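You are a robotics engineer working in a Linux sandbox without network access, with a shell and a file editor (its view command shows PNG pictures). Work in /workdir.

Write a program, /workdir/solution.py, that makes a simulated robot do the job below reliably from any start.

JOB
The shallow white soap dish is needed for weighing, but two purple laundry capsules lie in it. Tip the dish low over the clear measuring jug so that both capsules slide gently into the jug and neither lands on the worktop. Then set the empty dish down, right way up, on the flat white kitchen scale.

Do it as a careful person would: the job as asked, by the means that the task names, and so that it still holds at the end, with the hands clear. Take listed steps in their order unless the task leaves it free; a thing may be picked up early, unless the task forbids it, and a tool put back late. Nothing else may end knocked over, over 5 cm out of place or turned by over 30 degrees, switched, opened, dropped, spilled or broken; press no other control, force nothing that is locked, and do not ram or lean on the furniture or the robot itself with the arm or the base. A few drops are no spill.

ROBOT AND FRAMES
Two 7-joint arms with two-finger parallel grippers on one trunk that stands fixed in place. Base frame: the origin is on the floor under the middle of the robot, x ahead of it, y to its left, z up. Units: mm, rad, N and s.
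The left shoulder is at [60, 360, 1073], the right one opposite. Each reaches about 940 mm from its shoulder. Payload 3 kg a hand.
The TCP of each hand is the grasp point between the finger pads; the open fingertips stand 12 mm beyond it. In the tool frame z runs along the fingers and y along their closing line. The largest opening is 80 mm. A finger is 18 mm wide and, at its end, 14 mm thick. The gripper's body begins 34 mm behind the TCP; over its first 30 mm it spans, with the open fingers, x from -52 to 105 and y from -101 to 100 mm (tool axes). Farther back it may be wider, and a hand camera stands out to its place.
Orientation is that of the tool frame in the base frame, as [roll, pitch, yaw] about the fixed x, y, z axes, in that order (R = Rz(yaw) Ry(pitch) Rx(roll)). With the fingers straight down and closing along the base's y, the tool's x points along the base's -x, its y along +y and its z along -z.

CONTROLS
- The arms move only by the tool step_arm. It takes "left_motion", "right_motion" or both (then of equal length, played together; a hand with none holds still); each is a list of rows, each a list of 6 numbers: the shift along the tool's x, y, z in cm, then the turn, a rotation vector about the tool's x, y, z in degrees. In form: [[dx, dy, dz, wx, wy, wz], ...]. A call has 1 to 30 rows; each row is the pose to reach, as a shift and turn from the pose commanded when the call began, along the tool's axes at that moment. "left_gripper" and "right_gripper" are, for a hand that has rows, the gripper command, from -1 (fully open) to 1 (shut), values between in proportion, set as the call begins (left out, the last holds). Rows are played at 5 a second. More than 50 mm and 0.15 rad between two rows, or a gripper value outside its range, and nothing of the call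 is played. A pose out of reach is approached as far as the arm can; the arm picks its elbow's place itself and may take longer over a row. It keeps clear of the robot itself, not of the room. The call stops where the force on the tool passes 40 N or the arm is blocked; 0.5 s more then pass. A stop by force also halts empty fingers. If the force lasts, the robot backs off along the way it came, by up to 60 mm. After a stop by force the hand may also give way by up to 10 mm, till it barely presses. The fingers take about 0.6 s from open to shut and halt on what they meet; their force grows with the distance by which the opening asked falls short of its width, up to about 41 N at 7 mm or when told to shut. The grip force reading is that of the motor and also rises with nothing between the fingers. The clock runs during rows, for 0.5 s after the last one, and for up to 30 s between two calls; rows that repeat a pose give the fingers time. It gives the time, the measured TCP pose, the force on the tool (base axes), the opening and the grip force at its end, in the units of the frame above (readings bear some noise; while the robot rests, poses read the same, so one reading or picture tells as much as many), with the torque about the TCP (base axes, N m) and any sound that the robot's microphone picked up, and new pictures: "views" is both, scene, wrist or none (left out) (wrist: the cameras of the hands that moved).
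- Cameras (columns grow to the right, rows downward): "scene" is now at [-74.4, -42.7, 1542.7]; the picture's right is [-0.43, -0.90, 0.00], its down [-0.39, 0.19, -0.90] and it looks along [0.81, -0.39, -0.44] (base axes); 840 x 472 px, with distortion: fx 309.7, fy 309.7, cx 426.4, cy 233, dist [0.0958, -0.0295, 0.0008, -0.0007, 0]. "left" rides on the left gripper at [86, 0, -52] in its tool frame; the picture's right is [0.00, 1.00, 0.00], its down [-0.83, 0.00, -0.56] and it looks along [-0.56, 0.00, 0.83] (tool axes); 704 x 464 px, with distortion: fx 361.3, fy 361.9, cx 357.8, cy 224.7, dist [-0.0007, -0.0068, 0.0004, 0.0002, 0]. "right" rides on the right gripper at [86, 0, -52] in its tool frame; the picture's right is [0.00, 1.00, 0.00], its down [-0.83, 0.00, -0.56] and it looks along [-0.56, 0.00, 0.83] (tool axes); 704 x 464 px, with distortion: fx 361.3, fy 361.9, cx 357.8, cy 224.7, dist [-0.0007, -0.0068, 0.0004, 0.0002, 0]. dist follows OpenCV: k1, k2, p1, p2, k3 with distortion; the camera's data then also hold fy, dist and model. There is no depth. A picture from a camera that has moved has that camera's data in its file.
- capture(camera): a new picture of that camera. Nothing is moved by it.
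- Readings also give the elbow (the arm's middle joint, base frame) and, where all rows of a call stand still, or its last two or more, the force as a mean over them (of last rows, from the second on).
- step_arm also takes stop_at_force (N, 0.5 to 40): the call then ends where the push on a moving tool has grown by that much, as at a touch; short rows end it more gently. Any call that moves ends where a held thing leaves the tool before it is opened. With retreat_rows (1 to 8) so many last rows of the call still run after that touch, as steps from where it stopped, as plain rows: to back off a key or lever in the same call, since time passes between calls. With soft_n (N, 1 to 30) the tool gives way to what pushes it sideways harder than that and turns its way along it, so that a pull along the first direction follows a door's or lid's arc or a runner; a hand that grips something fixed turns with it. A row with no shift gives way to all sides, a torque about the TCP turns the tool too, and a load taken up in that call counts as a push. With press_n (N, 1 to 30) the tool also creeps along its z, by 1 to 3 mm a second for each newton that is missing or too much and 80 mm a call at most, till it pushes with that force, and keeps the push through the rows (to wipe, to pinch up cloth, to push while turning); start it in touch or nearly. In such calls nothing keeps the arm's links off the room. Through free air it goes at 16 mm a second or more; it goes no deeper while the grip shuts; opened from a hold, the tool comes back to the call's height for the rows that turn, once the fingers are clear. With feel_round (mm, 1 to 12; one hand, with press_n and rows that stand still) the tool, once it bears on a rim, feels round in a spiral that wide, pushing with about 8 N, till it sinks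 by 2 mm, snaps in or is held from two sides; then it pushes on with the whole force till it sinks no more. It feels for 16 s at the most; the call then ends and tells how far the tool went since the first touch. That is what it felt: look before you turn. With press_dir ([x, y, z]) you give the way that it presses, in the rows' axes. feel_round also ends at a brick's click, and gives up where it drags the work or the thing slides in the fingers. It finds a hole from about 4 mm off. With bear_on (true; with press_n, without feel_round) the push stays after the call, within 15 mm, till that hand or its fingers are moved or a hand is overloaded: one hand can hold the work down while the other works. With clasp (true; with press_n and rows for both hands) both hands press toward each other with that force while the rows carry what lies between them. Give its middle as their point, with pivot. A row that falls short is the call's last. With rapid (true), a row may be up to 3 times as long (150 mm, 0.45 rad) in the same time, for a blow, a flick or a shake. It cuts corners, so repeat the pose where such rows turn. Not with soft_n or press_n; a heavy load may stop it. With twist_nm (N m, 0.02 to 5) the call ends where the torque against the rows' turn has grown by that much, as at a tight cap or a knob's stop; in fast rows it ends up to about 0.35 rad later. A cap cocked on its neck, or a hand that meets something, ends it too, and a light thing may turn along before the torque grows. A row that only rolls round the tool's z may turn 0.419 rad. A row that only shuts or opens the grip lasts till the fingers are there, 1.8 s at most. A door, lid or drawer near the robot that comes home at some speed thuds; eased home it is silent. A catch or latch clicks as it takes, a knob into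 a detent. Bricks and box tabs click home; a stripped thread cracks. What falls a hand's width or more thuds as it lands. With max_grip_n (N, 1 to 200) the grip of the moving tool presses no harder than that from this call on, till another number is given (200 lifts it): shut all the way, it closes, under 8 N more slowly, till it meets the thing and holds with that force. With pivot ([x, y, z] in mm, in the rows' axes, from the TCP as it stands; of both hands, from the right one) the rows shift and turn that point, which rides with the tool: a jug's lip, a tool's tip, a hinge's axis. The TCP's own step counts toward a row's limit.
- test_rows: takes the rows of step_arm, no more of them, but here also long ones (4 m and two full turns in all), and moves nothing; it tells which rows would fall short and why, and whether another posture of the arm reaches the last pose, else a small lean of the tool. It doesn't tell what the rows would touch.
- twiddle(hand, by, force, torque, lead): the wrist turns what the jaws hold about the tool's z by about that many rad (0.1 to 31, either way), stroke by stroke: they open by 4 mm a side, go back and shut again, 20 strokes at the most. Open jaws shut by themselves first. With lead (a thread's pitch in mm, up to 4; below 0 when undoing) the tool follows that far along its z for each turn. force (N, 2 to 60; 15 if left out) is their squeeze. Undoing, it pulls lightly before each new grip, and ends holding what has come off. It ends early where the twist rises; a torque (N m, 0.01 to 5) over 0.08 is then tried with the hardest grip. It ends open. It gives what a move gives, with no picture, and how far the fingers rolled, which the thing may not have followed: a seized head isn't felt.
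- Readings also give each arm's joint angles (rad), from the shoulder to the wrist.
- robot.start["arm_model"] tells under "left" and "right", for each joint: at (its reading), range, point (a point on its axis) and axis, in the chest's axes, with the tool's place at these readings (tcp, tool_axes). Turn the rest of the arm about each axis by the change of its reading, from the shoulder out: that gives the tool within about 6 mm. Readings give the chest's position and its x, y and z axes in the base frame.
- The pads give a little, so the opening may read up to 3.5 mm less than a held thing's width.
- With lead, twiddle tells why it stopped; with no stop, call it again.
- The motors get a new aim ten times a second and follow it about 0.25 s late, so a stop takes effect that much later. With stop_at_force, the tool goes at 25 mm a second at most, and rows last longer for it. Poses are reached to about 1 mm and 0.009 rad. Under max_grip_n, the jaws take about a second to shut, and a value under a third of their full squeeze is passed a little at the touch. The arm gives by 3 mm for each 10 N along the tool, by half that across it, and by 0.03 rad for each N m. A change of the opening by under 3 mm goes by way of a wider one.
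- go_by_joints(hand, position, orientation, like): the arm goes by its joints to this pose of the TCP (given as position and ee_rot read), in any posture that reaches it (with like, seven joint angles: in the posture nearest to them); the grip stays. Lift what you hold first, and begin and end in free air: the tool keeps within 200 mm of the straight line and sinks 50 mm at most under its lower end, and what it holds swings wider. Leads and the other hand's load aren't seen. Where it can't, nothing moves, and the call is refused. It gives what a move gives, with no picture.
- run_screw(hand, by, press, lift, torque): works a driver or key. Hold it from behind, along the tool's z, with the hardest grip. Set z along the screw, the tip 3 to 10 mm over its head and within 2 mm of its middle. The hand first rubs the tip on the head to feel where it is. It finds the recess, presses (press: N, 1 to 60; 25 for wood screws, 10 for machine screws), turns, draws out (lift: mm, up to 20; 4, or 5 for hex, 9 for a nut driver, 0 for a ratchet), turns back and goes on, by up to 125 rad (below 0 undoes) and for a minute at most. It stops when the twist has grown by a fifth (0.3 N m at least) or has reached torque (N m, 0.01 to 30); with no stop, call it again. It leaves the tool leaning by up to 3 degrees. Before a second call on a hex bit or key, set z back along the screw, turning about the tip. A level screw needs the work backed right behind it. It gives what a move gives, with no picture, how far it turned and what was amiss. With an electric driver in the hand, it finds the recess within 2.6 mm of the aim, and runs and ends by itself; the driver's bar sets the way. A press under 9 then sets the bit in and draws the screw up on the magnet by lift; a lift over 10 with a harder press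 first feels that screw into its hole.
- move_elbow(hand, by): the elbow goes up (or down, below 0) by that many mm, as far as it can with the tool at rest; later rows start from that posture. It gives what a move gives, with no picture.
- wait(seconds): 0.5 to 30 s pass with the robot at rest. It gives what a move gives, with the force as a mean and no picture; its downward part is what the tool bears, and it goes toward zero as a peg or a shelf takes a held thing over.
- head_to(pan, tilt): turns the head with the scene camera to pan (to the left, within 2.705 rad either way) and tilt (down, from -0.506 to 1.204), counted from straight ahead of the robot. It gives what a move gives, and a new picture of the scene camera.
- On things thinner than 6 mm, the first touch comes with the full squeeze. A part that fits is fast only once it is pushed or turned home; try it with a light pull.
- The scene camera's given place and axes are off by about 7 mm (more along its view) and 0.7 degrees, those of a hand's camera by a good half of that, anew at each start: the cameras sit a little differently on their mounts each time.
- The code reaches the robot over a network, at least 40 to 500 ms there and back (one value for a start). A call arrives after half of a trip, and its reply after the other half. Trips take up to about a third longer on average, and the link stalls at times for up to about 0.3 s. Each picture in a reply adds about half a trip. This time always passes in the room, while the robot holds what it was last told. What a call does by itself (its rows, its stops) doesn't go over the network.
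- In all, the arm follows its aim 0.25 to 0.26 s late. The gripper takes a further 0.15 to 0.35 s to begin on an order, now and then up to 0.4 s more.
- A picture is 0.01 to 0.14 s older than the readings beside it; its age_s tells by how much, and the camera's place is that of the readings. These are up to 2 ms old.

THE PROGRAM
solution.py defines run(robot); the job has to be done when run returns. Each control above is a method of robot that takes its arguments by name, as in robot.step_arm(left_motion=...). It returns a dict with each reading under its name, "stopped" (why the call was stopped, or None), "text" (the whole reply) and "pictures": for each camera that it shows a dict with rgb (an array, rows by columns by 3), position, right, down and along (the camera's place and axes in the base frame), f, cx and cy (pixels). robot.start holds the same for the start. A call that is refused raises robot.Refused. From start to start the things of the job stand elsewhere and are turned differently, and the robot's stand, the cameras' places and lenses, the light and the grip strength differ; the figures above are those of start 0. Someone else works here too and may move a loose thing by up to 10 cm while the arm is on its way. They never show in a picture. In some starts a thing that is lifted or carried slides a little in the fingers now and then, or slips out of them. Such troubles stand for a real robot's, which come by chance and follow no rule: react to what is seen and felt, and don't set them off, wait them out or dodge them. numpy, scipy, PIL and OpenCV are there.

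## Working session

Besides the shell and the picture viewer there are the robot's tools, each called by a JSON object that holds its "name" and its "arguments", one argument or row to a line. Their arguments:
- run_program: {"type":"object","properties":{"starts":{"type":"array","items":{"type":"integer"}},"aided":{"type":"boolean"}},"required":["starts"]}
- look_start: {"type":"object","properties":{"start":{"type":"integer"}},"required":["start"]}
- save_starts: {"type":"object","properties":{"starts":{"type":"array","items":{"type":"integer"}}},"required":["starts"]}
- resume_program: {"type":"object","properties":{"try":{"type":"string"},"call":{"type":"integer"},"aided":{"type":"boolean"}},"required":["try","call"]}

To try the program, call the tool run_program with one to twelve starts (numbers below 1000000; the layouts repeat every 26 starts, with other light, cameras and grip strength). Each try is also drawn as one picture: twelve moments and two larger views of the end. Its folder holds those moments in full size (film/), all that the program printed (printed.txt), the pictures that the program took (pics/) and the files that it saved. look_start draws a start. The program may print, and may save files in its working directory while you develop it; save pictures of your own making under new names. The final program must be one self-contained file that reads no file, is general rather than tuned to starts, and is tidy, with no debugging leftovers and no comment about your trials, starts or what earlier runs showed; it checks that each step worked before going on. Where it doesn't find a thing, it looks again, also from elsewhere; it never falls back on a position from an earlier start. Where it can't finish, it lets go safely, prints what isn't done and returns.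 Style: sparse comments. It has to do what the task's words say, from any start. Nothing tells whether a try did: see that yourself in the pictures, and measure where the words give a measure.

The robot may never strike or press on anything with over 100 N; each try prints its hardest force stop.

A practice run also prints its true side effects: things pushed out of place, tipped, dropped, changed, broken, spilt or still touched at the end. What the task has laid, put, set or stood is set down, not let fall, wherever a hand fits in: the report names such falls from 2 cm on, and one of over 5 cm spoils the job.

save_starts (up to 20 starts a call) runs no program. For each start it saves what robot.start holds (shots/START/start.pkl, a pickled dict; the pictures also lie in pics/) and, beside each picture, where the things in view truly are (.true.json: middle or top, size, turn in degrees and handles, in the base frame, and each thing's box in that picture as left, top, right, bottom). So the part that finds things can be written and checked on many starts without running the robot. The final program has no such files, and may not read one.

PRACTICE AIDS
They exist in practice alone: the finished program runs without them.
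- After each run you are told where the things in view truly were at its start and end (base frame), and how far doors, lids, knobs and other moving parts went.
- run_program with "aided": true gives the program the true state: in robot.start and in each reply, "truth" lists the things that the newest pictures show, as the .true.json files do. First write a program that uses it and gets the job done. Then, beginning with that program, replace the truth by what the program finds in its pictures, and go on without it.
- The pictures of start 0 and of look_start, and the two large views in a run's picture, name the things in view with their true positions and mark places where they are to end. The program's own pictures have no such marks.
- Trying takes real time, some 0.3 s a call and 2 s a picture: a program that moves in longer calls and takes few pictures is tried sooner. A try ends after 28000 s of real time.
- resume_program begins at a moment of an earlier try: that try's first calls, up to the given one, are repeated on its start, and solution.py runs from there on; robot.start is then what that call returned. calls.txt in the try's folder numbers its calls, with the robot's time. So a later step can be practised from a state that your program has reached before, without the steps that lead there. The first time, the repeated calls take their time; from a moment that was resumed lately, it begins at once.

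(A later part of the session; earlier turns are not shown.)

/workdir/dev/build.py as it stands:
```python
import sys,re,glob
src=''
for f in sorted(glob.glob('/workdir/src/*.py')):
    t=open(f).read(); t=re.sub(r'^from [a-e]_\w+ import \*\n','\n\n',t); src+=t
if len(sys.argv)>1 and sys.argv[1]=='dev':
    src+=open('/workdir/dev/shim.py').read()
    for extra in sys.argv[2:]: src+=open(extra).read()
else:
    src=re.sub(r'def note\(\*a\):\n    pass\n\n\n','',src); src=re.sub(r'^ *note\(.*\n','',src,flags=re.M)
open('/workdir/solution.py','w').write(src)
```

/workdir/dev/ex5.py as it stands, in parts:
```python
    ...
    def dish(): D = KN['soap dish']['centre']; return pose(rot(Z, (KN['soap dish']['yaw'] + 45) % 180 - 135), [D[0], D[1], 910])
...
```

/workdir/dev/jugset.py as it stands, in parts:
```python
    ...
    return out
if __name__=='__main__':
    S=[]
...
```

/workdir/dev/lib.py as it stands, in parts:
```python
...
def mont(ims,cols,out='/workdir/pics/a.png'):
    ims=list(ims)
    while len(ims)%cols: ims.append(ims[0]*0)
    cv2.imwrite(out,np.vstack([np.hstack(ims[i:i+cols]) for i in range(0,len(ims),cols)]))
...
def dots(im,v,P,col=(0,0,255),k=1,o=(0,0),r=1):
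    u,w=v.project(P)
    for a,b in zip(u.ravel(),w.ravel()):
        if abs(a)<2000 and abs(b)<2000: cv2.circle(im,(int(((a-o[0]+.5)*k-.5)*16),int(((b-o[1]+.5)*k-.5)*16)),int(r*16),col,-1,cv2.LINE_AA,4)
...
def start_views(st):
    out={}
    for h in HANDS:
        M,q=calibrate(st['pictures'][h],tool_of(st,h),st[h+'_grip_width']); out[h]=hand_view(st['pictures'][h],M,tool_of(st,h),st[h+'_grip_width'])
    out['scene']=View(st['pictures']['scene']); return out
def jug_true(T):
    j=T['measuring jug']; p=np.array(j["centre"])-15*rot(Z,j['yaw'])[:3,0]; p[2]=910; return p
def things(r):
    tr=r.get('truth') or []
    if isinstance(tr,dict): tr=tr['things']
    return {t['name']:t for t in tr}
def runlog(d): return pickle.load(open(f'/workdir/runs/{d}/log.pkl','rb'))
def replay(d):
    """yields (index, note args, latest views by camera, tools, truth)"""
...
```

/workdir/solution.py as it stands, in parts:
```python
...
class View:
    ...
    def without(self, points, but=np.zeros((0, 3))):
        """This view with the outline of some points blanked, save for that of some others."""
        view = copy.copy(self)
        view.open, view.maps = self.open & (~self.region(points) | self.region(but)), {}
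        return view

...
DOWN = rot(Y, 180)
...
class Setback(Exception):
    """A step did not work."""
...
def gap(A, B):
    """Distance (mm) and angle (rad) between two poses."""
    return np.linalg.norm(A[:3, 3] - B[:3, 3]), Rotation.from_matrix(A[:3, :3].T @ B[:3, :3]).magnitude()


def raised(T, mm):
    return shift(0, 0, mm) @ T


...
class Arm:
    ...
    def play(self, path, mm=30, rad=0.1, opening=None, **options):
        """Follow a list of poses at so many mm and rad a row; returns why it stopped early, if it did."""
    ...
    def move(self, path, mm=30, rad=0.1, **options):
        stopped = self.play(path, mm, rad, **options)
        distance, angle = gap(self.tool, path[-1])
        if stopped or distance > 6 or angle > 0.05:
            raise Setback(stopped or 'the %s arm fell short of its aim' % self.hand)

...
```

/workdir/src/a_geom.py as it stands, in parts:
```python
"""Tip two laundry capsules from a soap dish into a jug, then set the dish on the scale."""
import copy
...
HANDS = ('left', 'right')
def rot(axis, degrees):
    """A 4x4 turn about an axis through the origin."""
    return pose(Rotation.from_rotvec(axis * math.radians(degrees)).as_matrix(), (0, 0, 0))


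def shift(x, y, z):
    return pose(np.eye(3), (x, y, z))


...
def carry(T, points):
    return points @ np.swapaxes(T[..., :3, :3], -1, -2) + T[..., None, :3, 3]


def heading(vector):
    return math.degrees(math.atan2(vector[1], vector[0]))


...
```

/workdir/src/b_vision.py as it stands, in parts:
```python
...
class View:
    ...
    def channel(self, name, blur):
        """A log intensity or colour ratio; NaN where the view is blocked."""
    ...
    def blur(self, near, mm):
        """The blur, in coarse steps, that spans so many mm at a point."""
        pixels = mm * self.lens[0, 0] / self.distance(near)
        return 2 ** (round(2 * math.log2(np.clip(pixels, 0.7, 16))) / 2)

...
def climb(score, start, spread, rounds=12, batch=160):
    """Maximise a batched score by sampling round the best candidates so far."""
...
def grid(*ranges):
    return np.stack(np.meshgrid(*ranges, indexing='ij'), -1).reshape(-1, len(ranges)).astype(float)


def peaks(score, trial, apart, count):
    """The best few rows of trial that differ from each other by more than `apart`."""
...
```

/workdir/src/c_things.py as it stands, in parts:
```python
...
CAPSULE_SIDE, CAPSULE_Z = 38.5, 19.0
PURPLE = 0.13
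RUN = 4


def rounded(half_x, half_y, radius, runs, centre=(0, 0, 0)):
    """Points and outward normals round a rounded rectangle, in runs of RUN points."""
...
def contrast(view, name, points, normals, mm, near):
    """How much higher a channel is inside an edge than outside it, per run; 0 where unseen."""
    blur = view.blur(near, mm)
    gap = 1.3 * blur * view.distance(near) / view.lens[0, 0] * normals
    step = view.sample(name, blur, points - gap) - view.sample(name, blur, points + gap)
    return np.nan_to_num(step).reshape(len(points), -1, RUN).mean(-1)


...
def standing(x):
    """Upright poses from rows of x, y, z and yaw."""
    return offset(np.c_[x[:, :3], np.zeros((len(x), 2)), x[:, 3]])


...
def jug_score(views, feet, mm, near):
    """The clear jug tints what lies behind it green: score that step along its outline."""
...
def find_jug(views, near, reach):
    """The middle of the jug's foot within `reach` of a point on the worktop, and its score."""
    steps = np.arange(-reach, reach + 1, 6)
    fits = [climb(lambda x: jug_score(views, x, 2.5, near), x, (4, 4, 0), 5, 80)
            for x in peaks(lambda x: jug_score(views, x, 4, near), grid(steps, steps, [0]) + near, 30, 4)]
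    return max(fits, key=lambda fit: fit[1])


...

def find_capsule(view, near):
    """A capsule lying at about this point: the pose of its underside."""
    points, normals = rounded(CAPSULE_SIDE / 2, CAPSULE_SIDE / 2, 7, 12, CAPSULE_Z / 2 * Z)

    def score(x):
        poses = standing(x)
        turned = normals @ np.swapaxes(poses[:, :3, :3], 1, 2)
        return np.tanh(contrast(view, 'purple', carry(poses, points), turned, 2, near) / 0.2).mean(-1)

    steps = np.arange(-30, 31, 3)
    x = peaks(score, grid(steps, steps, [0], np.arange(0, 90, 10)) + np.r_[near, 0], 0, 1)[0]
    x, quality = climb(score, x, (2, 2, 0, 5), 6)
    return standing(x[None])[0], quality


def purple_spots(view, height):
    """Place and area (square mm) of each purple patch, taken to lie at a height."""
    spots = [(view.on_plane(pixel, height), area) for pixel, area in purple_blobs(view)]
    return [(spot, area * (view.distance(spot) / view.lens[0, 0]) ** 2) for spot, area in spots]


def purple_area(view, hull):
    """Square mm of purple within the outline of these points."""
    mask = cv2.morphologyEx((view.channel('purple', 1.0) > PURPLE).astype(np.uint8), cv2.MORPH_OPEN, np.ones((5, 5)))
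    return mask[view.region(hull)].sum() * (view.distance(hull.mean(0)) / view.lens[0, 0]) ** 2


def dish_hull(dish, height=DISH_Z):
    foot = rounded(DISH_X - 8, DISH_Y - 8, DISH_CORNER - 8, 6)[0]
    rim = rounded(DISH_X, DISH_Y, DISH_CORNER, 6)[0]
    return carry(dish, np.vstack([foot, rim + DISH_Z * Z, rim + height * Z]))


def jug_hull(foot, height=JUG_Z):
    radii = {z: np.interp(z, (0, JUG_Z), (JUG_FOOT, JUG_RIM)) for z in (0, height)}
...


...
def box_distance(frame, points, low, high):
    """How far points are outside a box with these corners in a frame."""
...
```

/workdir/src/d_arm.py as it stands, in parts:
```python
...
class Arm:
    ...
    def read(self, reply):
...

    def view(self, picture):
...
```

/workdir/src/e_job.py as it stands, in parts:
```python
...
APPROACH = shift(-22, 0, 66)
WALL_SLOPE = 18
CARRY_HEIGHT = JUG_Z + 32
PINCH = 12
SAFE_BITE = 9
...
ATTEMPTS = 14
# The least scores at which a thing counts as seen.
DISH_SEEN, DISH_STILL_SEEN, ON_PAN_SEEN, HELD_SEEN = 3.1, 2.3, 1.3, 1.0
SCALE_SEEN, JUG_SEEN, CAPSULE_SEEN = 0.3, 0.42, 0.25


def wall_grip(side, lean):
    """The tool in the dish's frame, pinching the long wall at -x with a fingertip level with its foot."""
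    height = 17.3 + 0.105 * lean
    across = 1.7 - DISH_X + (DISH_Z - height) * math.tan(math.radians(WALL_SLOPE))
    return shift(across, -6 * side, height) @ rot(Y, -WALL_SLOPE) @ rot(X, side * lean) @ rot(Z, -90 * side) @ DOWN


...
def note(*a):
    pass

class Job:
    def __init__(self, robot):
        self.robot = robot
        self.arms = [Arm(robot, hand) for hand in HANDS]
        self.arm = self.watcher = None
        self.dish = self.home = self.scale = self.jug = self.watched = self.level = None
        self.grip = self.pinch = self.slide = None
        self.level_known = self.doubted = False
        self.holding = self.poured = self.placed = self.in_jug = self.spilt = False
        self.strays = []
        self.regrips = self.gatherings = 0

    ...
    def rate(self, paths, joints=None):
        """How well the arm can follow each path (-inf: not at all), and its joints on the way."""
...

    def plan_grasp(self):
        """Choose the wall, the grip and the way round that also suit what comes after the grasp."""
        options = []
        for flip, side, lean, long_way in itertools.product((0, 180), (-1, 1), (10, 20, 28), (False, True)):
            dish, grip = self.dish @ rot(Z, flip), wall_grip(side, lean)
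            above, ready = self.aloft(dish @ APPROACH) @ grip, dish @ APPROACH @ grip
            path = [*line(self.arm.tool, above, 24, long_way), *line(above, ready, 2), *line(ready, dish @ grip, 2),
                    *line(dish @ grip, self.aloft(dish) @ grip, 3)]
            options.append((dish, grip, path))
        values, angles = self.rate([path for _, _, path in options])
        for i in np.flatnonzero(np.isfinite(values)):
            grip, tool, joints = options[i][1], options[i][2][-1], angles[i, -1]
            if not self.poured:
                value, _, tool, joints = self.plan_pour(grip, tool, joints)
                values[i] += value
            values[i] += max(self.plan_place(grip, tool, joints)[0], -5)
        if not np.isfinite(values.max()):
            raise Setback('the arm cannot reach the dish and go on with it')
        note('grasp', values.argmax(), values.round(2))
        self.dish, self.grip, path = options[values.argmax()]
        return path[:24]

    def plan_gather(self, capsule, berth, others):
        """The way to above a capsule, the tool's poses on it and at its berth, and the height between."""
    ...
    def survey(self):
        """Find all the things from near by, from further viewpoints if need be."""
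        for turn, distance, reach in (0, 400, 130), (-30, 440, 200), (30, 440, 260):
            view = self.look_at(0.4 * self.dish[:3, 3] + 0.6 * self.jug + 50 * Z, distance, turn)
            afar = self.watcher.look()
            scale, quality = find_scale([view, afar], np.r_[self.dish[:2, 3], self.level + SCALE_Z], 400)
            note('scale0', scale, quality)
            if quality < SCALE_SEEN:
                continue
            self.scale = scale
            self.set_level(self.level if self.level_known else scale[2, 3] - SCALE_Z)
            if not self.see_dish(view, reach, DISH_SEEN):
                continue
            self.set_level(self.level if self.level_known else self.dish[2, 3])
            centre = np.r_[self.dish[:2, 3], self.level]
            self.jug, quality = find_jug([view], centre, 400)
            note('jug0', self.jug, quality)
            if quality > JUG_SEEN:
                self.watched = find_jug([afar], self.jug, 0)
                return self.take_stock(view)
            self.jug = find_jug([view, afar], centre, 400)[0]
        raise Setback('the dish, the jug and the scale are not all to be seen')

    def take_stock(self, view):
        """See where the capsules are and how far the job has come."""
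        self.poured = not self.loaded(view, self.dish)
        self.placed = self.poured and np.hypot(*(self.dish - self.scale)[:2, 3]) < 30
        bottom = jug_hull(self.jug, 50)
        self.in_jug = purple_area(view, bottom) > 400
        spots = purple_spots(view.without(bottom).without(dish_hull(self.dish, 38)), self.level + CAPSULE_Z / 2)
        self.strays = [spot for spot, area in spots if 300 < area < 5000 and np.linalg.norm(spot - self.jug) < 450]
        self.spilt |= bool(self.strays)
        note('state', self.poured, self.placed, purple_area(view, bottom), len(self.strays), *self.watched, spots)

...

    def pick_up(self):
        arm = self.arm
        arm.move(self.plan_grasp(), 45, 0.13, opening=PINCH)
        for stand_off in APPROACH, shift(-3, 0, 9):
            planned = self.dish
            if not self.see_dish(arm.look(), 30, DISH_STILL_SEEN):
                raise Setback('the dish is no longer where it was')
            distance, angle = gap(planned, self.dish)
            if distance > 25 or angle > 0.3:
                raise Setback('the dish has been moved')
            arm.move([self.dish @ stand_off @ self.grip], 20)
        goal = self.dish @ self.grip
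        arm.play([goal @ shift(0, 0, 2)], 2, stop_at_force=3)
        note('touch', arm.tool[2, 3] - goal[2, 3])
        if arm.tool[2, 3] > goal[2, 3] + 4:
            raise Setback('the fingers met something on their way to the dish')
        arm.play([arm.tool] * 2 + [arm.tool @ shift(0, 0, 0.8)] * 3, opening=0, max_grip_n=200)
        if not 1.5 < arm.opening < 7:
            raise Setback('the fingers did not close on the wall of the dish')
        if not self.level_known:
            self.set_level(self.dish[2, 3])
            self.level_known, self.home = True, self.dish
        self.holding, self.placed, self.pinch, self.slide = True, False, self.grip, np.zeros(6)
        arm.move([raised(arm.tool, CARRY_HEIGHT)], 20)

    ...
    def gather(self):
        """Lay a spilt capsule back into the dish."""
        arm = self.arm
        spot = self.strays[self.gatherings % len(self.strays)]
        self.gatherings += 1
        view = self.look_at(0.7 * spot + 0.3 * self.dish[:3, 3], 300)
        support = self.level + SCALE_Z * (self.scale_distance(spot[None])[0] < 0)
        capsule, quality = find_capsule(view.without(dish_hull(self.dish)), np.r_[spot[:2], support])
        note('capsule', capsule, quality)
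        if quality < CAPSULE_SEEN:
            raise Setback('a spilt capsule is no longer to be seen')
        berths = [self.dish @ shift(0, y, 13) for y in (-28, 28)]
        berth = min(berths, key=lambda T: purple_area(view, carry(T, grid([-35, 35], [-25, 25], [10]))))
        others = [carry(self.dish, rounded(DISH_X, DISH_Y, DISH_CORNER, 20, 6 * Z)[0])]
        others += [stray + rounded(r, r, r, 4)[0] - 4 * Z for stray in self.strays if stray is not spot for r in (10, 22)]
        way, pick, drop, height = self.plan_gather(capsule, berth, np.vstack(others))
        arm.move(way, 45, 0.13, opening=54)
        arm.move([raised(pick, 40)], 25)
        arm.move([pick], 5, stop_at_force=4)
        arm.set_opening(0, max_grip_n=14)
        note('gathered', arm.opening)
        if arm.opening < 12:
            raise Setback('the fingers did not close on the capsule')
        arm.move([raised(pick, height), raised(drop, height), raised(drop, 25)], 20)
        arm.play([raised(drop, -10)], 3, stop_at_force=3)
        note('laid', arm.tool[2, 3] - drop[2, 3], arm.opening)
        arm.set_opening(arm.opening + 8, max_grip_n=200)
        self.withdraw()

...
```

View /workdir/runs/016_start50/film.png

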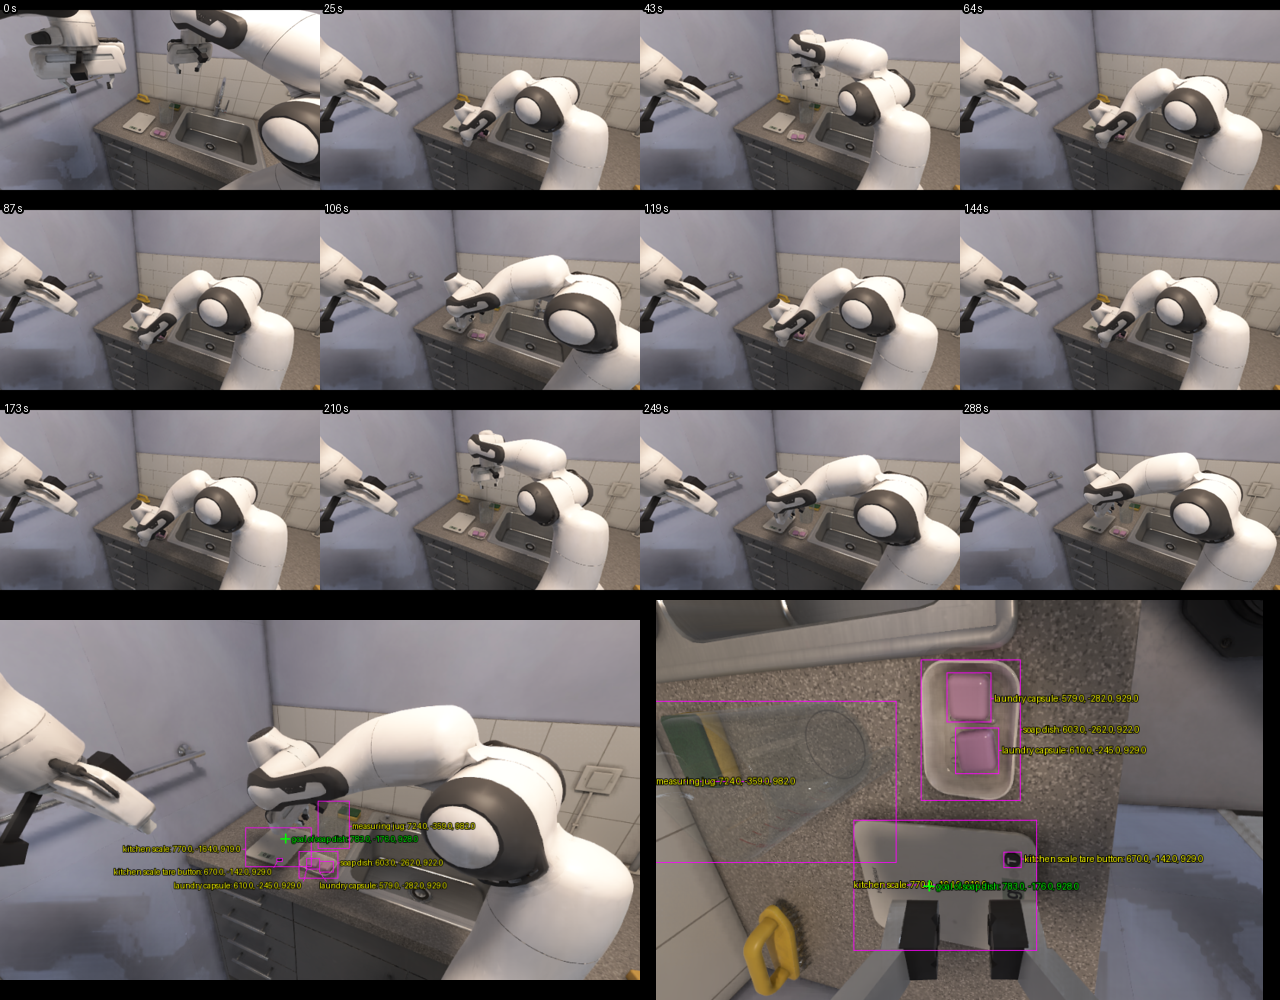

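```bash
cd /workdir/dev && cat lib.py && cat > t_j5.py <<'E'
from lib import *
import glob
from multiprocessing import Pool
def surveys(d):
    L=runlog(d); st=[e for e in L if e[0]=='start'][0][2]
    class R: start=st
    arms={h:Arm(R,h) for h in HANDS}; tr=things(st); last=[]; out=[]
    for e in L:
        if e[0]=='note':
            if e[1][0]=='jug0' and len(last)>=2 and tr: out.append((last[-2](),last[-1](),jug_true(tr),e[1][1][2]))
            continue
        r=e[2]; tr.update(things(r))
        if e[0]=='capture':
            h=e[1]['camera']
            def mk(h=h,r=r):
                arms[h].read(r); return arms[h].view(r['pictures'][h])
            last.append(mk)
    return out[:2]
def f(d):
    res=[]
    try: S=surveys(d)
    except Exception as x: return [d+' '+repr(x)]
    for near,afar,true,z in S:
        c=np.r_[true[:2],z]
        def rival(views):
            steps=np.arange(-400,401,6)
            fits=[climb(lambda x: jug_score(views,x,2.5,c),x,(4,4,0),5,80) for x in peaks(lambda x: jug_score(views,x,4,c),grid(steps,steps,[0])+c,30,6)]
            t=[q for x,q in fits if np.linalg.norm(x-c)<20]; o=[(q,np.linalg.norm(x-c),x) for x,q in fits if np.linalg.norm(x-c)>=20]
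            o=max(o,key=lambda a:a[0])
            return (max(t) if t else -1),o[0],o[1]
        res.append('%s near %.2f/%.2f(%3.0f) afar %.2f/%.2f(%3.0f) both %.2f/%.2f(%3.0f)'%(d,*rival([near]),*rival([afar]),*rival([near,afar])))
    return res
if __name__=='__main__':
    ds=sorted(x.split('/')[-1] for p in sys.argv[1:] for x in glob.glob('/workdir/runs/'+p))
    with Pool(2) as p:
        for r in p.imap(f,ds): print('\n'.join(r),flush=True)
E
OMP_NUM_THREADS=1 timeout 560 python3 t_j5.py '013_*' '016_*'
```

```text
import sys,pickle,json,time,glob,os
sys.path[:0]=['/workdir/src','/workdir/dev']
from c_things import *
np.set_printoptions(precision=2,suppress=True,linewidth=200)
def tool_of(r,h): return pose(Rotation.from_euler('xyz',r[h+'_ee_rot']).as_matrix(),r[h+'_position'])
def load(s): return pickle.load(open(f'/workdir/shots/{s}/start.pkl','rb'))
def truth(s):
    T={}
    for c in ['scene','right','left']:
        for t in json.load(open(f'/workdir/shots/{s}/pics/000_{c}.true.json'))['things']: T.setdefault(t['name'],t)
    return T
def x6(T): return np.r_[T[:3,3],np.degrees(Rotation.from_matrix(T[:3,:3]).as_rotvec())]
def mont(ims,cols,out='/workdir/pics/a.png'):
    ims=list(ims)
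    while len(ims)%cols: ims.append(ims[0]*0)
    cv2.imwrite(out,np.vstack([np.hstack(ims[i:i+cols]) for i in range(0,len(ims),cols)]))
def bgr(v): return (v.rgb-6).clip(0,255).astype('u1')[...,::-1].copy()
def dots(im,v,P,col=(0,0,255),k=1,o=(0,0),r=1):
    u,w=v.project(P)
    for a,b in zip(u.ravel(),w.ravel()):
        if abs(a)<2000 and abs(b)<2000: cv2.circle(im,(int(((a-o[0]+.5)*k-.5)*16),int(((b-o[1]+.5)*k-.5)*16)),int(r*16),col,-1,cv2.LINE_AA,4)
def hand_view(pic,M,tool,w):
    v=View(pic,M)
    for sd in (-1,1): v=v.without(carry(tool,(FINGER+Y*w/2)*(1,sd,1)))
    return v
def start_views(st):
    out={}
    for h in HANDS:
        M,q=calibrate(st['pictures'][h],tool_of(st,h),st[h+'_grip_width']); out[h]=hand_view(st['pictures'][h],M,tool_of(st,h),st[h+'_grip_width'])
    out['scene']=View(st['pictures']['scene']); return out
def jug_true(T):
    j=T['measuring jug']; p=np.array(j["centre"])-15*rot(Z,j['yaw'])[:3,0]; p[2]=910; return p
def things(r):
    tr=r.get('truth') or []
    if isinstance(tr,dict): tr=tr['things']
    return {t['name']:t for t in tr}
def runlog(d): return pickle.load(open(f'/workdir/runs/{d}/log.pkl','rb'))
def replay(d):
    """yields (index, note args, latest views by camera, tools, truth)"""
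    L=runlog(d); st=L[0][2]; M={h:calibrate(st['pictures'][h],tool_of(st,h),st[h+'_grip_width'])[0] for h in HANDS}
    last=st; V={}; tr={}
    for i,e in enumerate(L):
        if e[0]=='note': yield i,e[1],dict(V),last,dict(tr); continue
        n,k,r=e
        if 'left_position' in r: last=r
        if n=='capture' and k['camera'] in HANDS:
            h=k['camera']; V[h]=hand_view(r['pictures'][h],M[h],tool_of(last,h),last[h+'_grip_width']); V['last']=h
        tr.update(things(r))
def rimdots(im,v,T,col=(0,0,255)):
    dots(im,v,carry(T,rounded(DISH_X,DISH_Y,DISH_CORNER,20,DISH_Z*Z)[0]),col); dots(im,v,carry(T,rounded(DISH_X-RIM_BAND,DISH_Y-RIM_BAND,DISH_CORNER-RIM_BAND,20,DISH_Z*Z)[0]),(0,255,0))
013_start33 NameError("name 'Arm' is not defined")
013_start34 NameError("name 'Arm' is not defined")
013_start35 NameError("name 'Arm' is not defined")
013_start36 EOFError('Ran out of input')
013_start37 NameError("name 'Arm' is not defined")
013_start38 EOFError('Ran out of input')
013_start39 NameError("name 'Arm' is not defined")
013_start40 NameError("name 'Arm' is not defined")
016_start43 NameError("name 'Arm' is not defined")
016_start44 NameError("name 'Arm' is not defined")
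016_start45 NameError("name 'Arm' is not defined")
016_start46 NameError("name 'Arm' is not defined")
016_start47 NameError("name 'Arm' is not defined")
016_start48 NameError("name 'Arm' is not defined")
016_start49 NameError("name 'Arm' is not defined")
016_start50 NameError("name 'Arm' is not defined")
```

```bash
cd /workdir/dev && sed -i 's/^from c_things import \*/from e_job import */' lib.py && OMP_NUM_THREADS=1 timeout 570 python3 t_j5.py '013_*' '016_*'; df -h /workdir | tail -1
```

```text
013_start33 KeyError('right_ee_rot')
013_start34 KeyError('right_ee_rot')
013_start35 KeyError('right_ee_rot')
013_start36 EOFError('Ran out of input')
013_start37 KeyError('right_ee_rot')
013_start38 EOFError('Ran out of input')
013_start39 KeyError('right_ee_rot')
013_start40 KeyError('right_ee_rot')
016_start43 KeyError('right_ee_rot')
016_start44 KeyError('right_ee_rot')
016_start45 KeyError('right_ee_rot')
016_start46 KeyError('right_ee_rot')
016_start47 KeyError('right_ee_rot')
016_start48 KeyError('right_ee_rot')
016_start49 KeyError('right_ee_rot')
016_start50 KeyError('right_ee_rot')
/dev/vda        252G  2.8G   79G   4% /
```

```bash
cd /workdir/dev && cat > t_j5.py <<'E'
from lib import *
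from multiprocessing import Pool
def surveys(d):
    out=[]
    for i,a,V,last,tr in replay(d):
        if a[0]=='jug0' and tr:
            afar=V[V['last']]; near=V['left' if V['last']=='right' else 'right']
            out.append((near,afar,jug_true(tr),a[1][2]))
    return out[:1]+out[1:][-1:]
def f(d):
    res=[]
    try: S=surveys(d)
    except Exception as x: return [d+' '+repr(x)]
    for near,afar,true,z in S:
        c=np.r_[true[:2],z]
        def rival(views):
            steps=np.arange(-400,401,6)
            fits=[climb(lambda x: jug_score(views,x,2.5,c),x,(4,4,0),5,80) for x in peaks(lambda x: jug_score(views,x,4,c),grid(steps,steps,[0])+c,30,6)]
            t=[q for x,q in fits if np.linalg.norm(x-c)<20]; o=[(q,np.linalg.norm(x-c),x) for x,q in fits if np.linalg.norm(x-c)>=20]
            o=max(o,key=lambda a:a[0])
            return (max(t) if t else -1),o[0],o[1]
        res.append('%s near %.2f/%.2f(%3.0f) afar %.2f/%.2f(%3.0f) both %.2f/%.2f(%3.0f)'%(d,*rival([near]),*rival([afar]),*rival([near,afar])))
    return res
if __name__=='__main__':
    ds=sorted(x.split('/')[-1] for p in sys.argv[1:] for x in glob.glob('/workdir/runs/'+p))
    with Pool(2) as p:
        for r in p.imap(f,ds): print('\n'.join(r),flush=True)
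E
OMP_NUM_THREADS=1 timeout 570 python3 t_j5.py '012_*' '013_*' '016_*'
```

```text
013_start33 near 0.63/0.42(316) afar 0.38/0.25( 40) both 0.45/0.23(171)
013_start33 near 0.64/0.43(325) afar 0.37/0.24( 38) both 0.45/0.21(315)
013_start34 near 0.58/0.31( 48) afar 0.40/0.23(166) both 0.47/0.19(337)
013_start34 near 0.58/0.31( 48) afar 0.37/0.25( 99) both 0.46/0.20( 49)
013_start35 near 0.60/0.42(324) afar 0.48/0.21(117) both 0.50/0.24(209)
013_start35 near 0.63/0.35(324) afar 0.46/0.23(121) both 0.49/0.22( 74)
013_start36 EOFError('Ran out of input')
013_start37 near 0.69/0.39(339) afar 0.37/0.27( 66) both 0.52/0.25(193)
013_start37 near 0.66/0.32(347) afar 0.39/0.24(288) both 0.51/0.22( 79)
013_start38 EOFError('Ran out of input')
013_start39 near 0.71/0.47(238) afar 0.33/0.24(248) both 0.48/0.27(241)
013_start39 near 0.71/0.29( 49) afar 0.37/0.24(262) both 0.52/0.21(195)
013_start40 near 0.67/0.48(309) afar 0.59/0.30(105) both 0.62/0.25(258)
013_start40 near 0.66/0.43(315) afar 0.59/0.29(128) both 0.61/0.24(325)
016_start43 near 0.70/0.43(344) afar 0.53/0.27(286) both 0.56/0.25(270)
016_start43 near 0.73/0.38( 46) afar 0.54/0.27(321) both 0.57/0.33( 29)
016_start44 near 0.65/0.40(345) afar 0.54/0.31(132) both 0.54/0.26( 23)
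016_start44 near 0.66/0.30( 60) afar 0.54/0.24(140) both 0.55/0.20(112)
016_start45 near 0.68/0.47(194) afar 0.55/0.31(155) both 0.59/0.29(195)
016_start45 near 0.70/0.37(317) afar 0.55/0.30(155) both 0.60/0.20(323)
016_start46 near 0.47/0.51(126) afar 0.48/0.23(160) both 0.46/0.29(128)
016_start46 near 0.56/0.43(329) afar 0.50/0.22(301) both 0.52/0.24(333)
016_start47 near 0.63/0.45(249) afar 0.42/0.28(296) both 0.51/0.30(248)
016_start47 near 0.70/0.37(364) afar 0.43/0.28(344) both 0.56/0.20(195)
016_start48 near 0.56/0.45(238) afar 0.47/0.29(266) both 0.47/0.28(212)
016_start48 near 0.63/0.26( 81) afar 0.44/0.31(311) both 0.45/0.20(323)
016_start49 near 0.62/0.46(346) afar 0.53/0.26(197) both 0.56/0.25(256)
016_start49 near 0.66/0.36(349) afar 0.51/0.27(197) both 0.58/0.20(349)
016_start50 near 0.70/0.44(219) afar 0.51/0.29( 86) both 0.60/0.33(219)
016_start50 near 0.70/0.38(355) afar 0.51/0.30( 94) both 0.61/0.28(222)
```

```bash
cd /workdir/dev && cat > t_j6.py <<'E'
from t_j5 import *
ims=[]
for d in ['016_start46','013_start33']:
    near,afar,true,z=surveys(d)[0]
    for v in near,afar:
        im=bgr(v); t=v.channel('tint',v.blur(true,2.5)); t=cv2.cvtColor(np.nan_to_num(128+t*900).clip(0,255).astype('u1'),cv2.COLOR_GRAY2BGR)
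        dots(t,v,jug_hull(true),(0,0,255)); 
        if d=='016_start46': dots(t,v,jug_hull(np.array([528.8,-340.9,907])),(255,0,0))
        ims+=[cv2.resize(im,None,fx=.8,fy=.8),cv2.resize(t,None,fx=.8,fy=.8)]
mont(ims,2)
E
python3 t_j6.py
```

```text
(no output)
```

View /workdir/pics/a.png

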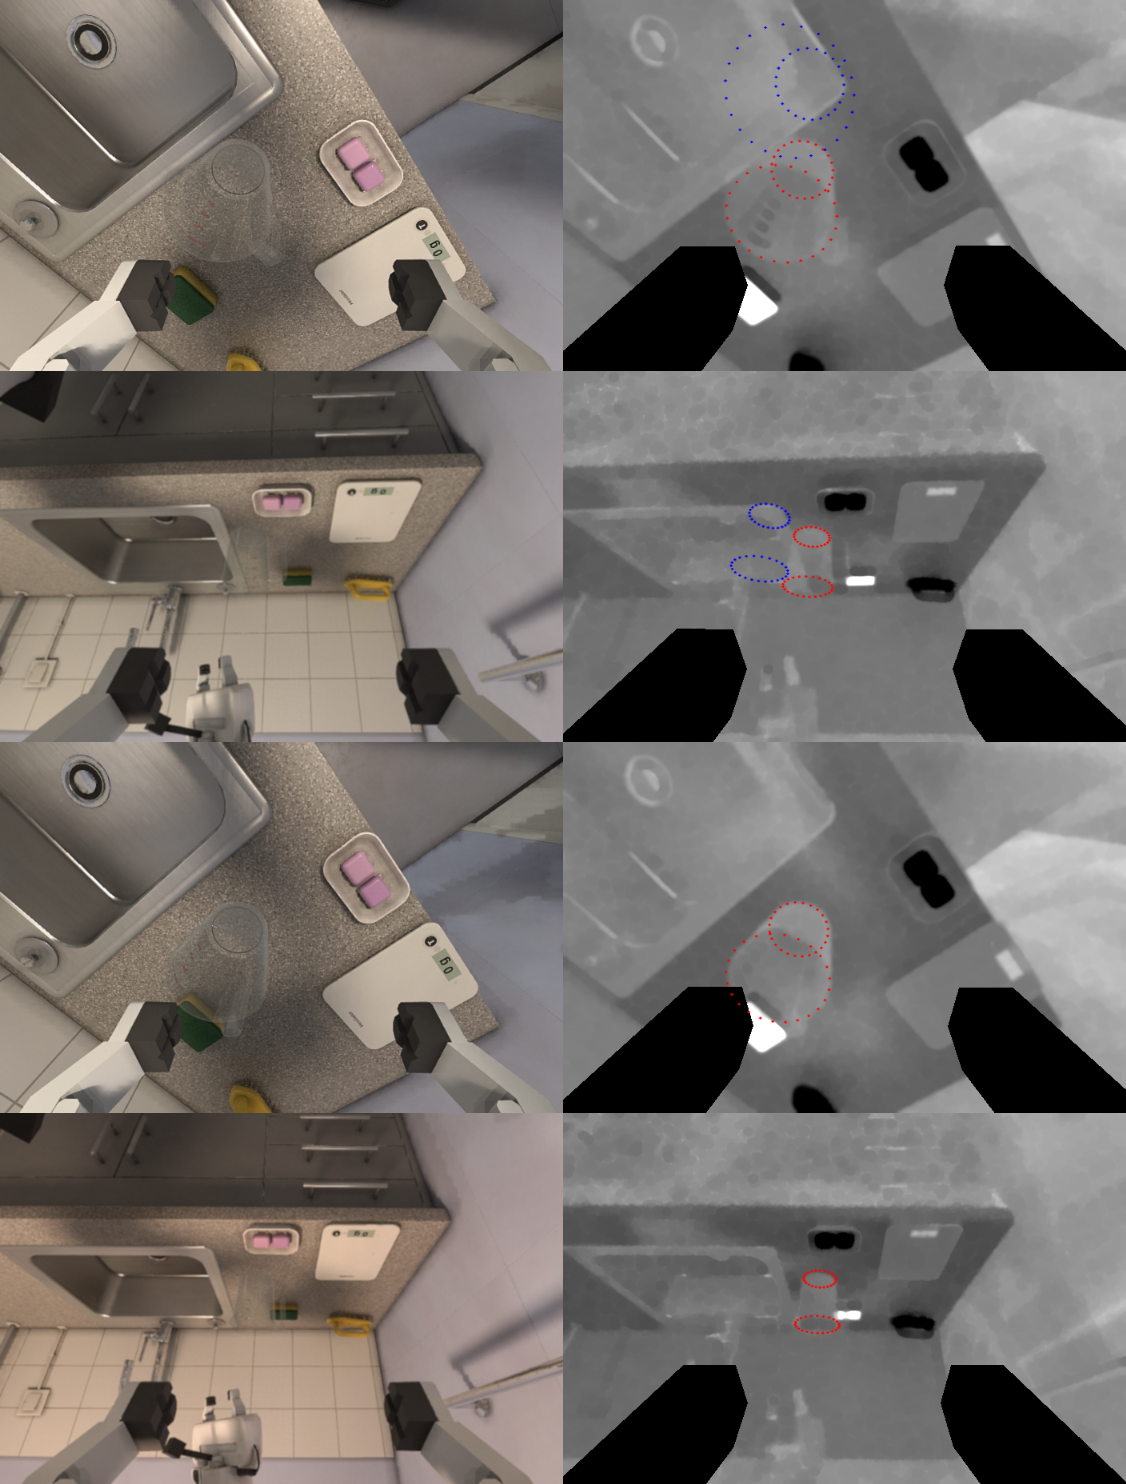

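```bash
cd /workdir/dev && cat > t_slip.py <<'E'
from lib import *
import re
for f in sorted(glob.glob('/workdir/runs/01[1-9]*/log.txt')):
    t=open(f).read().split('\n'); pend=None
    for l in t:
        if 'left the tool' in l and l.lstrip().startswith('#'): pend=l[:70]+re.search(r'row \d+',l).group(0)
        if pend and ' T ' in l:
            s=re.search(r'soap\[(.*?)\]/(.*?)/(\S+)',l); c=re.findall(r'laun\[(.*?)\]/(.*?)/(\S+)',l)
            if not s: continue
            p=np.array(s[1].split(),float); R=rot(Z,float(s[2])-90)[:3,:3]
            print(f.split('/')[-2],pend,s[0],[((np.array(a.split(),float)-p)@R).round().tolist()+[b,cc] for a,b,cc in c]); pend=None
E
python3 t_slip.py
```

```text
013_start36     #12 t30.9 right n10 p[639.9, -153.3, 1099.8] q[0.25, 0.22, 0.21, 1row 10 soap[634 -119 922]/41/0 [[103.0, -77.0, -3.0, '-63', '180'], [97.0, 58.0, -3.0, '61', '180']]
014_start41     #39 t97.3 right n23 p[545.5, -262.7, 990.7] q[0.16, -0.05, 0.12, 2row 10 soap[-5398 6468 -60006]/64/123 [[8319.0, -3417.0, 60934.0, '87', '90'], [8396.0, -3328.0, 60925.0, '-160', '0']]
014_start41     #69 t168.2 right n25 p[635.3, -234.3, 990.2] q[0.04, 0.25, 0.27, 1row 9 soap[-5398 6468 -60006]/64/123 [[8319.0, -3417.0, 60934.0, '87', '90'], [8394.0, -3329.0, 60925.0, '-162', '0']]
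015_start36     #44 t134.5 right n10 p[608.5, -80.3, 1056.2] q[0.31, 0.3, 0.29, 1.row 8 soap[630 -102 922]/44/0 [[3.0, 25.0, 7.0, '-36', '180'], [12.0, -17.0, 7.0, '36', '180']]
016_start47     #12 t28.1 right n10 p[554.7, -164.8, 1044.1] q[0.27, 0.03, 0.21, 2row 8 soap[581 -197 922]/43/0 [[9.0, -22.0, 7.0, '43', '0'], [8.0, 22.0, 7.0, '44', '0']]
016_start47     #26 t55.5 right n10 p[557.9, -163.1, 1049.2] q[0.26, 0.04, 0.22, 2row 8 soap[583 -192 922]/42/0 [[10.0, -21.0, 7.0, '41', '0'], [10.0, 20.0, 7.0, '43', '0']]
016_start49     #12 t27.9 right n10 p[564.4, -105.7, 1036.4] q[0.28, 0.15, 0.3, 1.row 7 soap[591 -140 922]/44/0 [[7.0, -22.0, 7.0, '43', '0'], [6.0, 22.0, 7.0, '44', '0']]
016_start50     #12 t32.3 right n10 p[560.8, -229.7, 1072.3] q[0.23, -0.07, 0.13, row 9 soap[571 -236 922]/50/0 [[-1.0, -32.0, 7.0, '50', '11'], [-16.0, 13.0, 7.0, '58', '0']]
```

```bash
cd /workdir && python3 - <<'E'
p='src/c_things.py'; s=open(p).read()
old=s[s.index("def find_capsule(view, near):"):s.index("def purple_spots")]
new='''def fit_capsules(view, near, reach, count):
    """The poses of the undersides of up to `count` capsules that lie within `reach` of a point."""
    points, normals = rounded(CAPSULE_SIDE / 2, CAPSULE_SIDE / 2, 7, 12, CAPSULE_Z / 2 * Z)

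    def score(x):
        poses = standing(x)
        turned = normals @ np.swapaxes(poses[:, :3, :3], 1, 2)
        return np.tanh(contrast(view, 'purple', carry(poses, points), turned, 2, near) / 0.2).mean(-1)

    steps = np.arange(-reach, reach + 1, 3)
    trial = grid(steps, steps, [0], np.arange(0, 90, 10)) + np.r_[near, 0]
    fits = [climb(score, x, (2, 2, 0, 5), 6) for x in peaks(score, trial, (22, 22, 1, 90), count)]
    return [(standing(x[None])[0], quality) for x, quality in fits]


'''
s=s.replace(old,new); open(p,'w').write(s)
E
cd dev && cat > t_cap.py <<'E'
from lib import *
def caps(r):
    tr=r.get('truth') or []
    if isinstance(tr,dict): tr=tr['things']
    return [t for t in tr if t['name']=='laundry capsule']
for d in sys.argv[1:]:
    L=runlog(d); n=0
    for i,a,V,last,tr in replay(d):
        if a[0]=='dish': dish=a[1]
        if a[0]=='state' and not a[1] and n<4:
            n+=1
            near=V['left' if V['last']=='right' else 'right']
            r=[e[2] for e in L[:i] if e[0]=='capture'][-2]
            t=time.time(); F=fit_capsules(near,(dish@shift(0,0,9))[:3,3],42,3); t=time.time()-t
            inv=np.linalg.inv(dish); td=things(r)['soap dish']
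            print(d,'%.1fs'%t,[('%.0f %.0f %.0f q%.2f'%(*(inv@T)[:2,3],heading((inv@T)[:3,0])%90,q)) for T,q in F],'true',['%.0f %.0f %.0f'%(*(inv[:3,:3]@(np.array(c['centre'])-td['centre']))[:2],(c['yaw']-td['yaw'])%90) for c in caps(r)])
E
python3 t_cap.py 016_start4{3,4,5,7,9} 016_start50 015_start36
```

```text
016_start43 0.0s ['-0 -23 89 q0.62', '-0 22 0 q0.54', '-2 -23 10 q0.56'] true ['-1 22 0', '-1 -22 0']
016_start44 0.0s ['-1 -25 1 q0.59', '-1 22 1 q0.52', '-0 -10 1 q0.33'] true ['-1 22 0', '-1 -22 0']
016_start45 0.0s ['-1 -23 0 q0.55', '-1 22 90 q0.47', '2 -18 83 q0.29'] true ['0 21 0', '-0 -23 0']
016_start47 0.0s ['-0 -24 1 q0.66', '-0 22 0 q0.57', '-0 -9 3 q0.31'] true ['0 21 0', '-0 -23 0']
016_start47 0.0s ['-8 -24 0 q0.62', '-9 21 90 q0.54', '-10 -19 18 q0.28'] true ['-8 22 0', '-9 -22 1']
016_start47 0.0s ['-10 -22 2 q0.55', '-10 20 88 q0.42', '-10 -20 81 q0.47'] true ['-9 21 89', '-10 -20 1']
016_start49 0.0s ['-0 -23 89 q0.63', '-0 21 90 q0.55', '-3 -23 6 q0.51'] true ['0 23 0', '-0 -21 0']
016_start49 0.0s ['-6 -23 0 q0.63', '-6 21 89 q0.54', '-5 10 87 q0.29'] true ['-7 22 89', '-6 -22 0']
016_start50 0.0s ['-1 -23 90 q0.67', '-1 22 0 q0.58', '22 -24 89 q0.18'] true ['-1 22 0', '-1 -22 0']
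016_start50 0.0s ['15 -14 7 q0.69', '-0 31 1 q0.59', '15 -13 11 q0.68'] true ['1 32 0', '16 -13 8']
016_start50 0.0s ['14 -14 9 q0.73', '-1 31 2 q0.62', '14 -16 11 q0.71'] true ['-1 31 0', '13 -14 9']
016_start50 0.0s ['15 -15 8 q0.73', '-1 31 1 q0.62', '16 -16 13 q0.71'] true ['-1 32 0', '15 -13 8']
015_start36 0.0s ['1 -31 87 q0.56', '1 1 89 q0.07', '2 -33 11 q0.43'] true ['1 -30 89', '-103 -51 18']
015_start36 0.0s ['2 27 0 q0.66', '1 -31 88 q0.55', '1 1 88 q0.19'] true ['1 -30 88', '1 28 0']
015_start36 0.0s ['-13 17 83 q0.61', '-3 -26 10 q0.52', '-11 15 80 q0.55'] true ['-3 -25 10', '-12 18 82']
```

```bash
cd /workdir && cp -r src src_016 && python3 - <<'E'
p='src/c_things.py'; s=open(p).read()
s=s.replace("""    return [(standing(x[None])[0], quality) for x, quality in fits]
""","""    return [standing(x[None])[0] for x, quality in fits if quality > CAPSULE_SEEN]
""")
s=s.replace("""PURPLE = 0.13
""","""PURPLE = 0.13
# The least scores at which a thing counts as seen.
DISH_SEEN, DISH_STILL_SEEN, ON_PAN_SEEN, HELD_SEEN = 3.1, 2.3, 1.3, 1.0
SCALE_SEEN, JUG_SEEN, CAPSULE_SEEN = 0.3, 0.37, 0.3
""")
open(p,'w').write(s)

p='src/e_job.py'; s=open(p).read()
def rep(a,b):
    global s
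    assert s.count(a)==1,(s.count(a),a)
    s=s.replace(a,b)
rep("""# The least scores at which a thing counts as seen.
DISH_SEEN, DISH_STILL_SEEN, ON_PAN_SEEN, HELD_SEEN = 3.1, 2.3, 1.3, 1.0
SCALE_SEEN, JUG_SEEN, CAPSULE_SEEN = 0.3, 0.42, 0.25
""","")
rep("""def wall_grip(side, lean):""","""def wall_grip(side, lean, along):""")
rep("""    return shift(across, -6 * side, height) @ rot(Y, -WALL_SLOPE) @ rot(X, side * lean) @ rot(Z, -90 * side) @ DOWN
""","""    turn = rot(Y, -WALL_SLOPE) @ rot(X, side * lean) @ rot(Z, -90 * side) @ DOWN
    return shift(across, along - 6 * side, height) @ turn


def intrusion(tool, capsule):
    \"\"\"How far the fingers, open for the pinch, would reach into a capsule.\"\"\"
    tips = carry(tool, grid([-9, 0, 9], [-14 - PINCH / 2, -PINCH, PINCH, 14 + PINCH / 2], [-8, 2, 12]))
    half = CAPSULE_SIDE / 2
    return -box_distance(capsule, tips, (-half, -half, -np.inf), (half, half, CAPSULE_Z)).min()
""")
rep("""        self.strays = []
""","""        self.load, self.strays, self.snags = [], [], []
""")
rep("""    def plan_grasp(self):
""","""    def hindrance(self, tool):
        \"\"\"The cost of pinching here, from the capsules and from where the fingers were stopped before.\"\"\"
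        depth = max([intrusion(tool, capsule) for capsule in self.load] + [2]) - 2
        return depth / 2 + 2 * sum(gap(tool, snag)[0] < 8 for snag in self.snags)

    def plan_grasp(self):
""")
rep("""            dish, grip = self.dish @ rot(Z, flip), wall_grip(side, lean)
""","""            dish = self.dish @ rot(Z, flip)
            cost, along = min((self.hindrance(dish @ wall_grip(side, lean, along)) + abs(along) / 30, along)
                              for along in range(-24, 25, 6))
            grip = wall_grip(side, lean, along)
""")
rep("""            options.append((dish, grip, path))
        values, angles = self.rate([path for _, _, path in options])
""","""            options.append((dish, grip, path, cost))
        values, angles = self.rate([option[2] for option in options])
        values -= [option[3] for option in options]
""")
rep("""        self.dish, self.grip, path = options[values.argmax()]
""","""        self.dish, self.grip, path, _ = options[values.argmax()]
        note('spot', self.grip, _, [float(round(intrusion(self.dish @ self.grip, c), 1)) for c in self.load])
""")
rep("""            centre = np.r_[self.dish[:2, 3], self.level]
            self.jug, quality = find_jug([view], centre, 400)
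            note('jug0', self.jug, quality)
            if quality > JUG_SEEN:
                self.watched = find_jug([afar], self.jug, 0)
                return self.take_stock(view)
            self.jug = find_jug([view, afar], centre, 400)[0]
""","""            # From one side alone, bare steel can pass for the jug.
            views.append(view)
            self.jug, quality = find_jug(views + [afar], np.r_[self.dish[:2, 3], self.level], 400)
            note('both', self.jug, quality)
            if quality > JUG_SEEN:
                self.jug, quality = find_jug([view], self.jug, 0)
                self.watched = find_jug([afar], self.jug, 0)
                note('jug0', self.jug, quality)
            if quality > JUG_SEEN:
                return self.take_stock(view)
""")
rep("""        for turn, distance, reach in (0, 400, 130), (-30, 440, 200), (30, 440, 260):
""","""        views = []
        for turn, distance, reach in (0, 400, 130), (-30, 440, 200), (30, 440, 260):
""")
rep("""        self.placed = self.poured and""","""        self.load = fit_capsules(view, (self.dish @ shift(0, 0, BED))[:3, 3], 42, 3)
        self.placed = self.poured and""")
rep("""        arm.move(self.plan_grasp(), 45, 0.13, opening=PINCH)
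        for stand_off in APPROACH, shift(-3, 0, 9):
""","""        arm.move(self.plan_grasp(), 45, 0.13, opening=PINCH)
        for capsule in self.load:
            if intrusion(self.dish @ self.grip, capsule) > 6:
                self.nudge(capsule)
                raise Setback('a capsule left no room for the fingers')
        for stand_off in APPROACH, shift(-11, 0, 33):
""")
rep("""        arm.play([goal @ shift(0, 0, 2)], 2, stop_at_force=3)
        note('touch', arm.tool[2, 3] - goal[2, 3])
        if arm.tool[2, 3] > goal[2, 3] + 4:
""","""        if not arm.play([self.dish @ shift(-3, 0, 9) @ self.grip], 4, stop_at_force=6):
            arm.play([goal @ shift(0, 0, 2)], 2, stop_at_force=3)
        note('touch', arm.tool[2, 3] - goal[2, 3])
        if arm.tool[2, 3] > goal[2, 3] + 4:
            self.snags.append(goal)
""")
rep("""    def pick_up(self):
""","""    def nudge(self, capsule):
        \"\"\"Draw a capsule from the dish's wall to its middle with the lower fingertip.\"\"\"
        arm = self.arm
        tips = carry(self.dish @ self.grip, grid([-9, 9], [-14 - PINCH / 2, 14 + PINCH / 2], [12]))
        on_top = shift(*capsule[:3, 3] + CAPSULE_Z * Z - tips[tips[:, 2].argmin()]) @ self.dish @ self.grip
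        arm.move([raised(on_top, 60), raised(on_top, 12)], 20)
        arm.play([raised(on_top, -5)], 2, stop_at_force=2)
        note('nudge', arm.tool[2, 3] - on_top[2, 3])
        across = self.dish[:3, 0]
        arm.move([shift(*across * (across @ (self.dish - capsule)[:3, 3] + 3)) @ arm.tool], 3)

    def pick_up(self):
""")
rep("""        capsule, quality = find_capsule(view.without(dish_hull(self.dish)), np.r_[spot[:2], support])
        note('capsule', capsule, quality)
        if quality < CAPSULE_SEEN:
            raise Setback('a spilt capsule is no longer to be seen')
        berths = [self.dish @ shift(0, y, 13) for y in (-28, 28)]
        berth = min(berths, key=lambda T: purple_area(view, carry(T, grid([-35, 35], [-25, 25], [10]))))
""","""        capsules = fit_capsules(view.without(dish_hull(self.dish)), np.r_[spot[:2], support], 30, 1)
        if not capsules:
            raise Setback('a spilt capsule is no longer to be seen')
        berth = max((self.dish @ shift(0, y, BED + 4) for y in (-28, 28)),
                    key=lambda T: sum(gap(T, capsule)[0] for capsule in self.load))
""")
rep("self.plan_gather(capsule, berth,","self.plan_gather(capsules[0], berth,")
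rep("WALL_SLOPE = 18\n","WALL_SLOPE = 18\nBED = 9\n")
open(p,'w').write(s)
E
python3 dev/build.py dev && python3 -m py_compile solution.py; cat dev/x_resume.py dev/x_model.py | cut -c1-200; head -20 runs/016_start50/calls.txt | cut -c1-100
```

```text
_plain = _run
def _run(robot):
    base = pickle.load(open('/workdir/runs/012_start26/log.pkl', 'rb'))[0][2] if False else None
    r = robot.step_arm(right_motion=[[0, 0, -3, 0, 0, 0], [0, 0, -6, 0, 0, 0], [0, 0, -9, 0, 0, 0], [0, 0, -12, 0, 0, 0]] + [[0, 0, -12, 0, 0, 0]] * 3, right_gripper=-1)
    st = dict(r); st['arm_model'] = MODEL; st['pictures'] = {c: robot.capture(camera=c)['pictures'][c] for c in ('scene', 'left', 'right')}
    st.setdefault('chest axes', np.eye(3).tolist()); st.setdefault('chest position', [0, 0, 1073])
    robot.start = st; LOG[0] = ('start', {}, st)
    _plain(robot)
MODEL = {'left': {'at': [0.53198, -0.21904, 0.14923, 1.56818, 0.03299, 1.79001, 0.68469], 'range': [[-2.86234, 2.86234], [-1.72788, 1.72788], [-2.86234, 2.86234], [0.10472, 3.03687], [-2.86234, 2.8623
1 5.0 s step_arm
2 9.2 s step_arm
3 9.6 s capture
4 10.1 s capture
5 18.8 s step_arm
6 19.2 s capture
7 22.2 s step_arm
8 22.6 s capture
9 24.9 s step_arm
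10 27.4 s step_arm
11 29.8 s step_arm
12 32.3 s step_arm
13 34.6 s step_arm
14 36.2 s step_arm
15 37.7 s step_arm
16 42.0 s step_arm
17 42.4 s capture
18 42.9 s capture
19 50.8 s step_arm
20 51.2 s capture
```

```bash
cd /workdir && python3 dev/build.py dev dev/x_model.py dev/x_resume.py && python3 -m py_compile solution.py && echo ok
```

```text
ok
```

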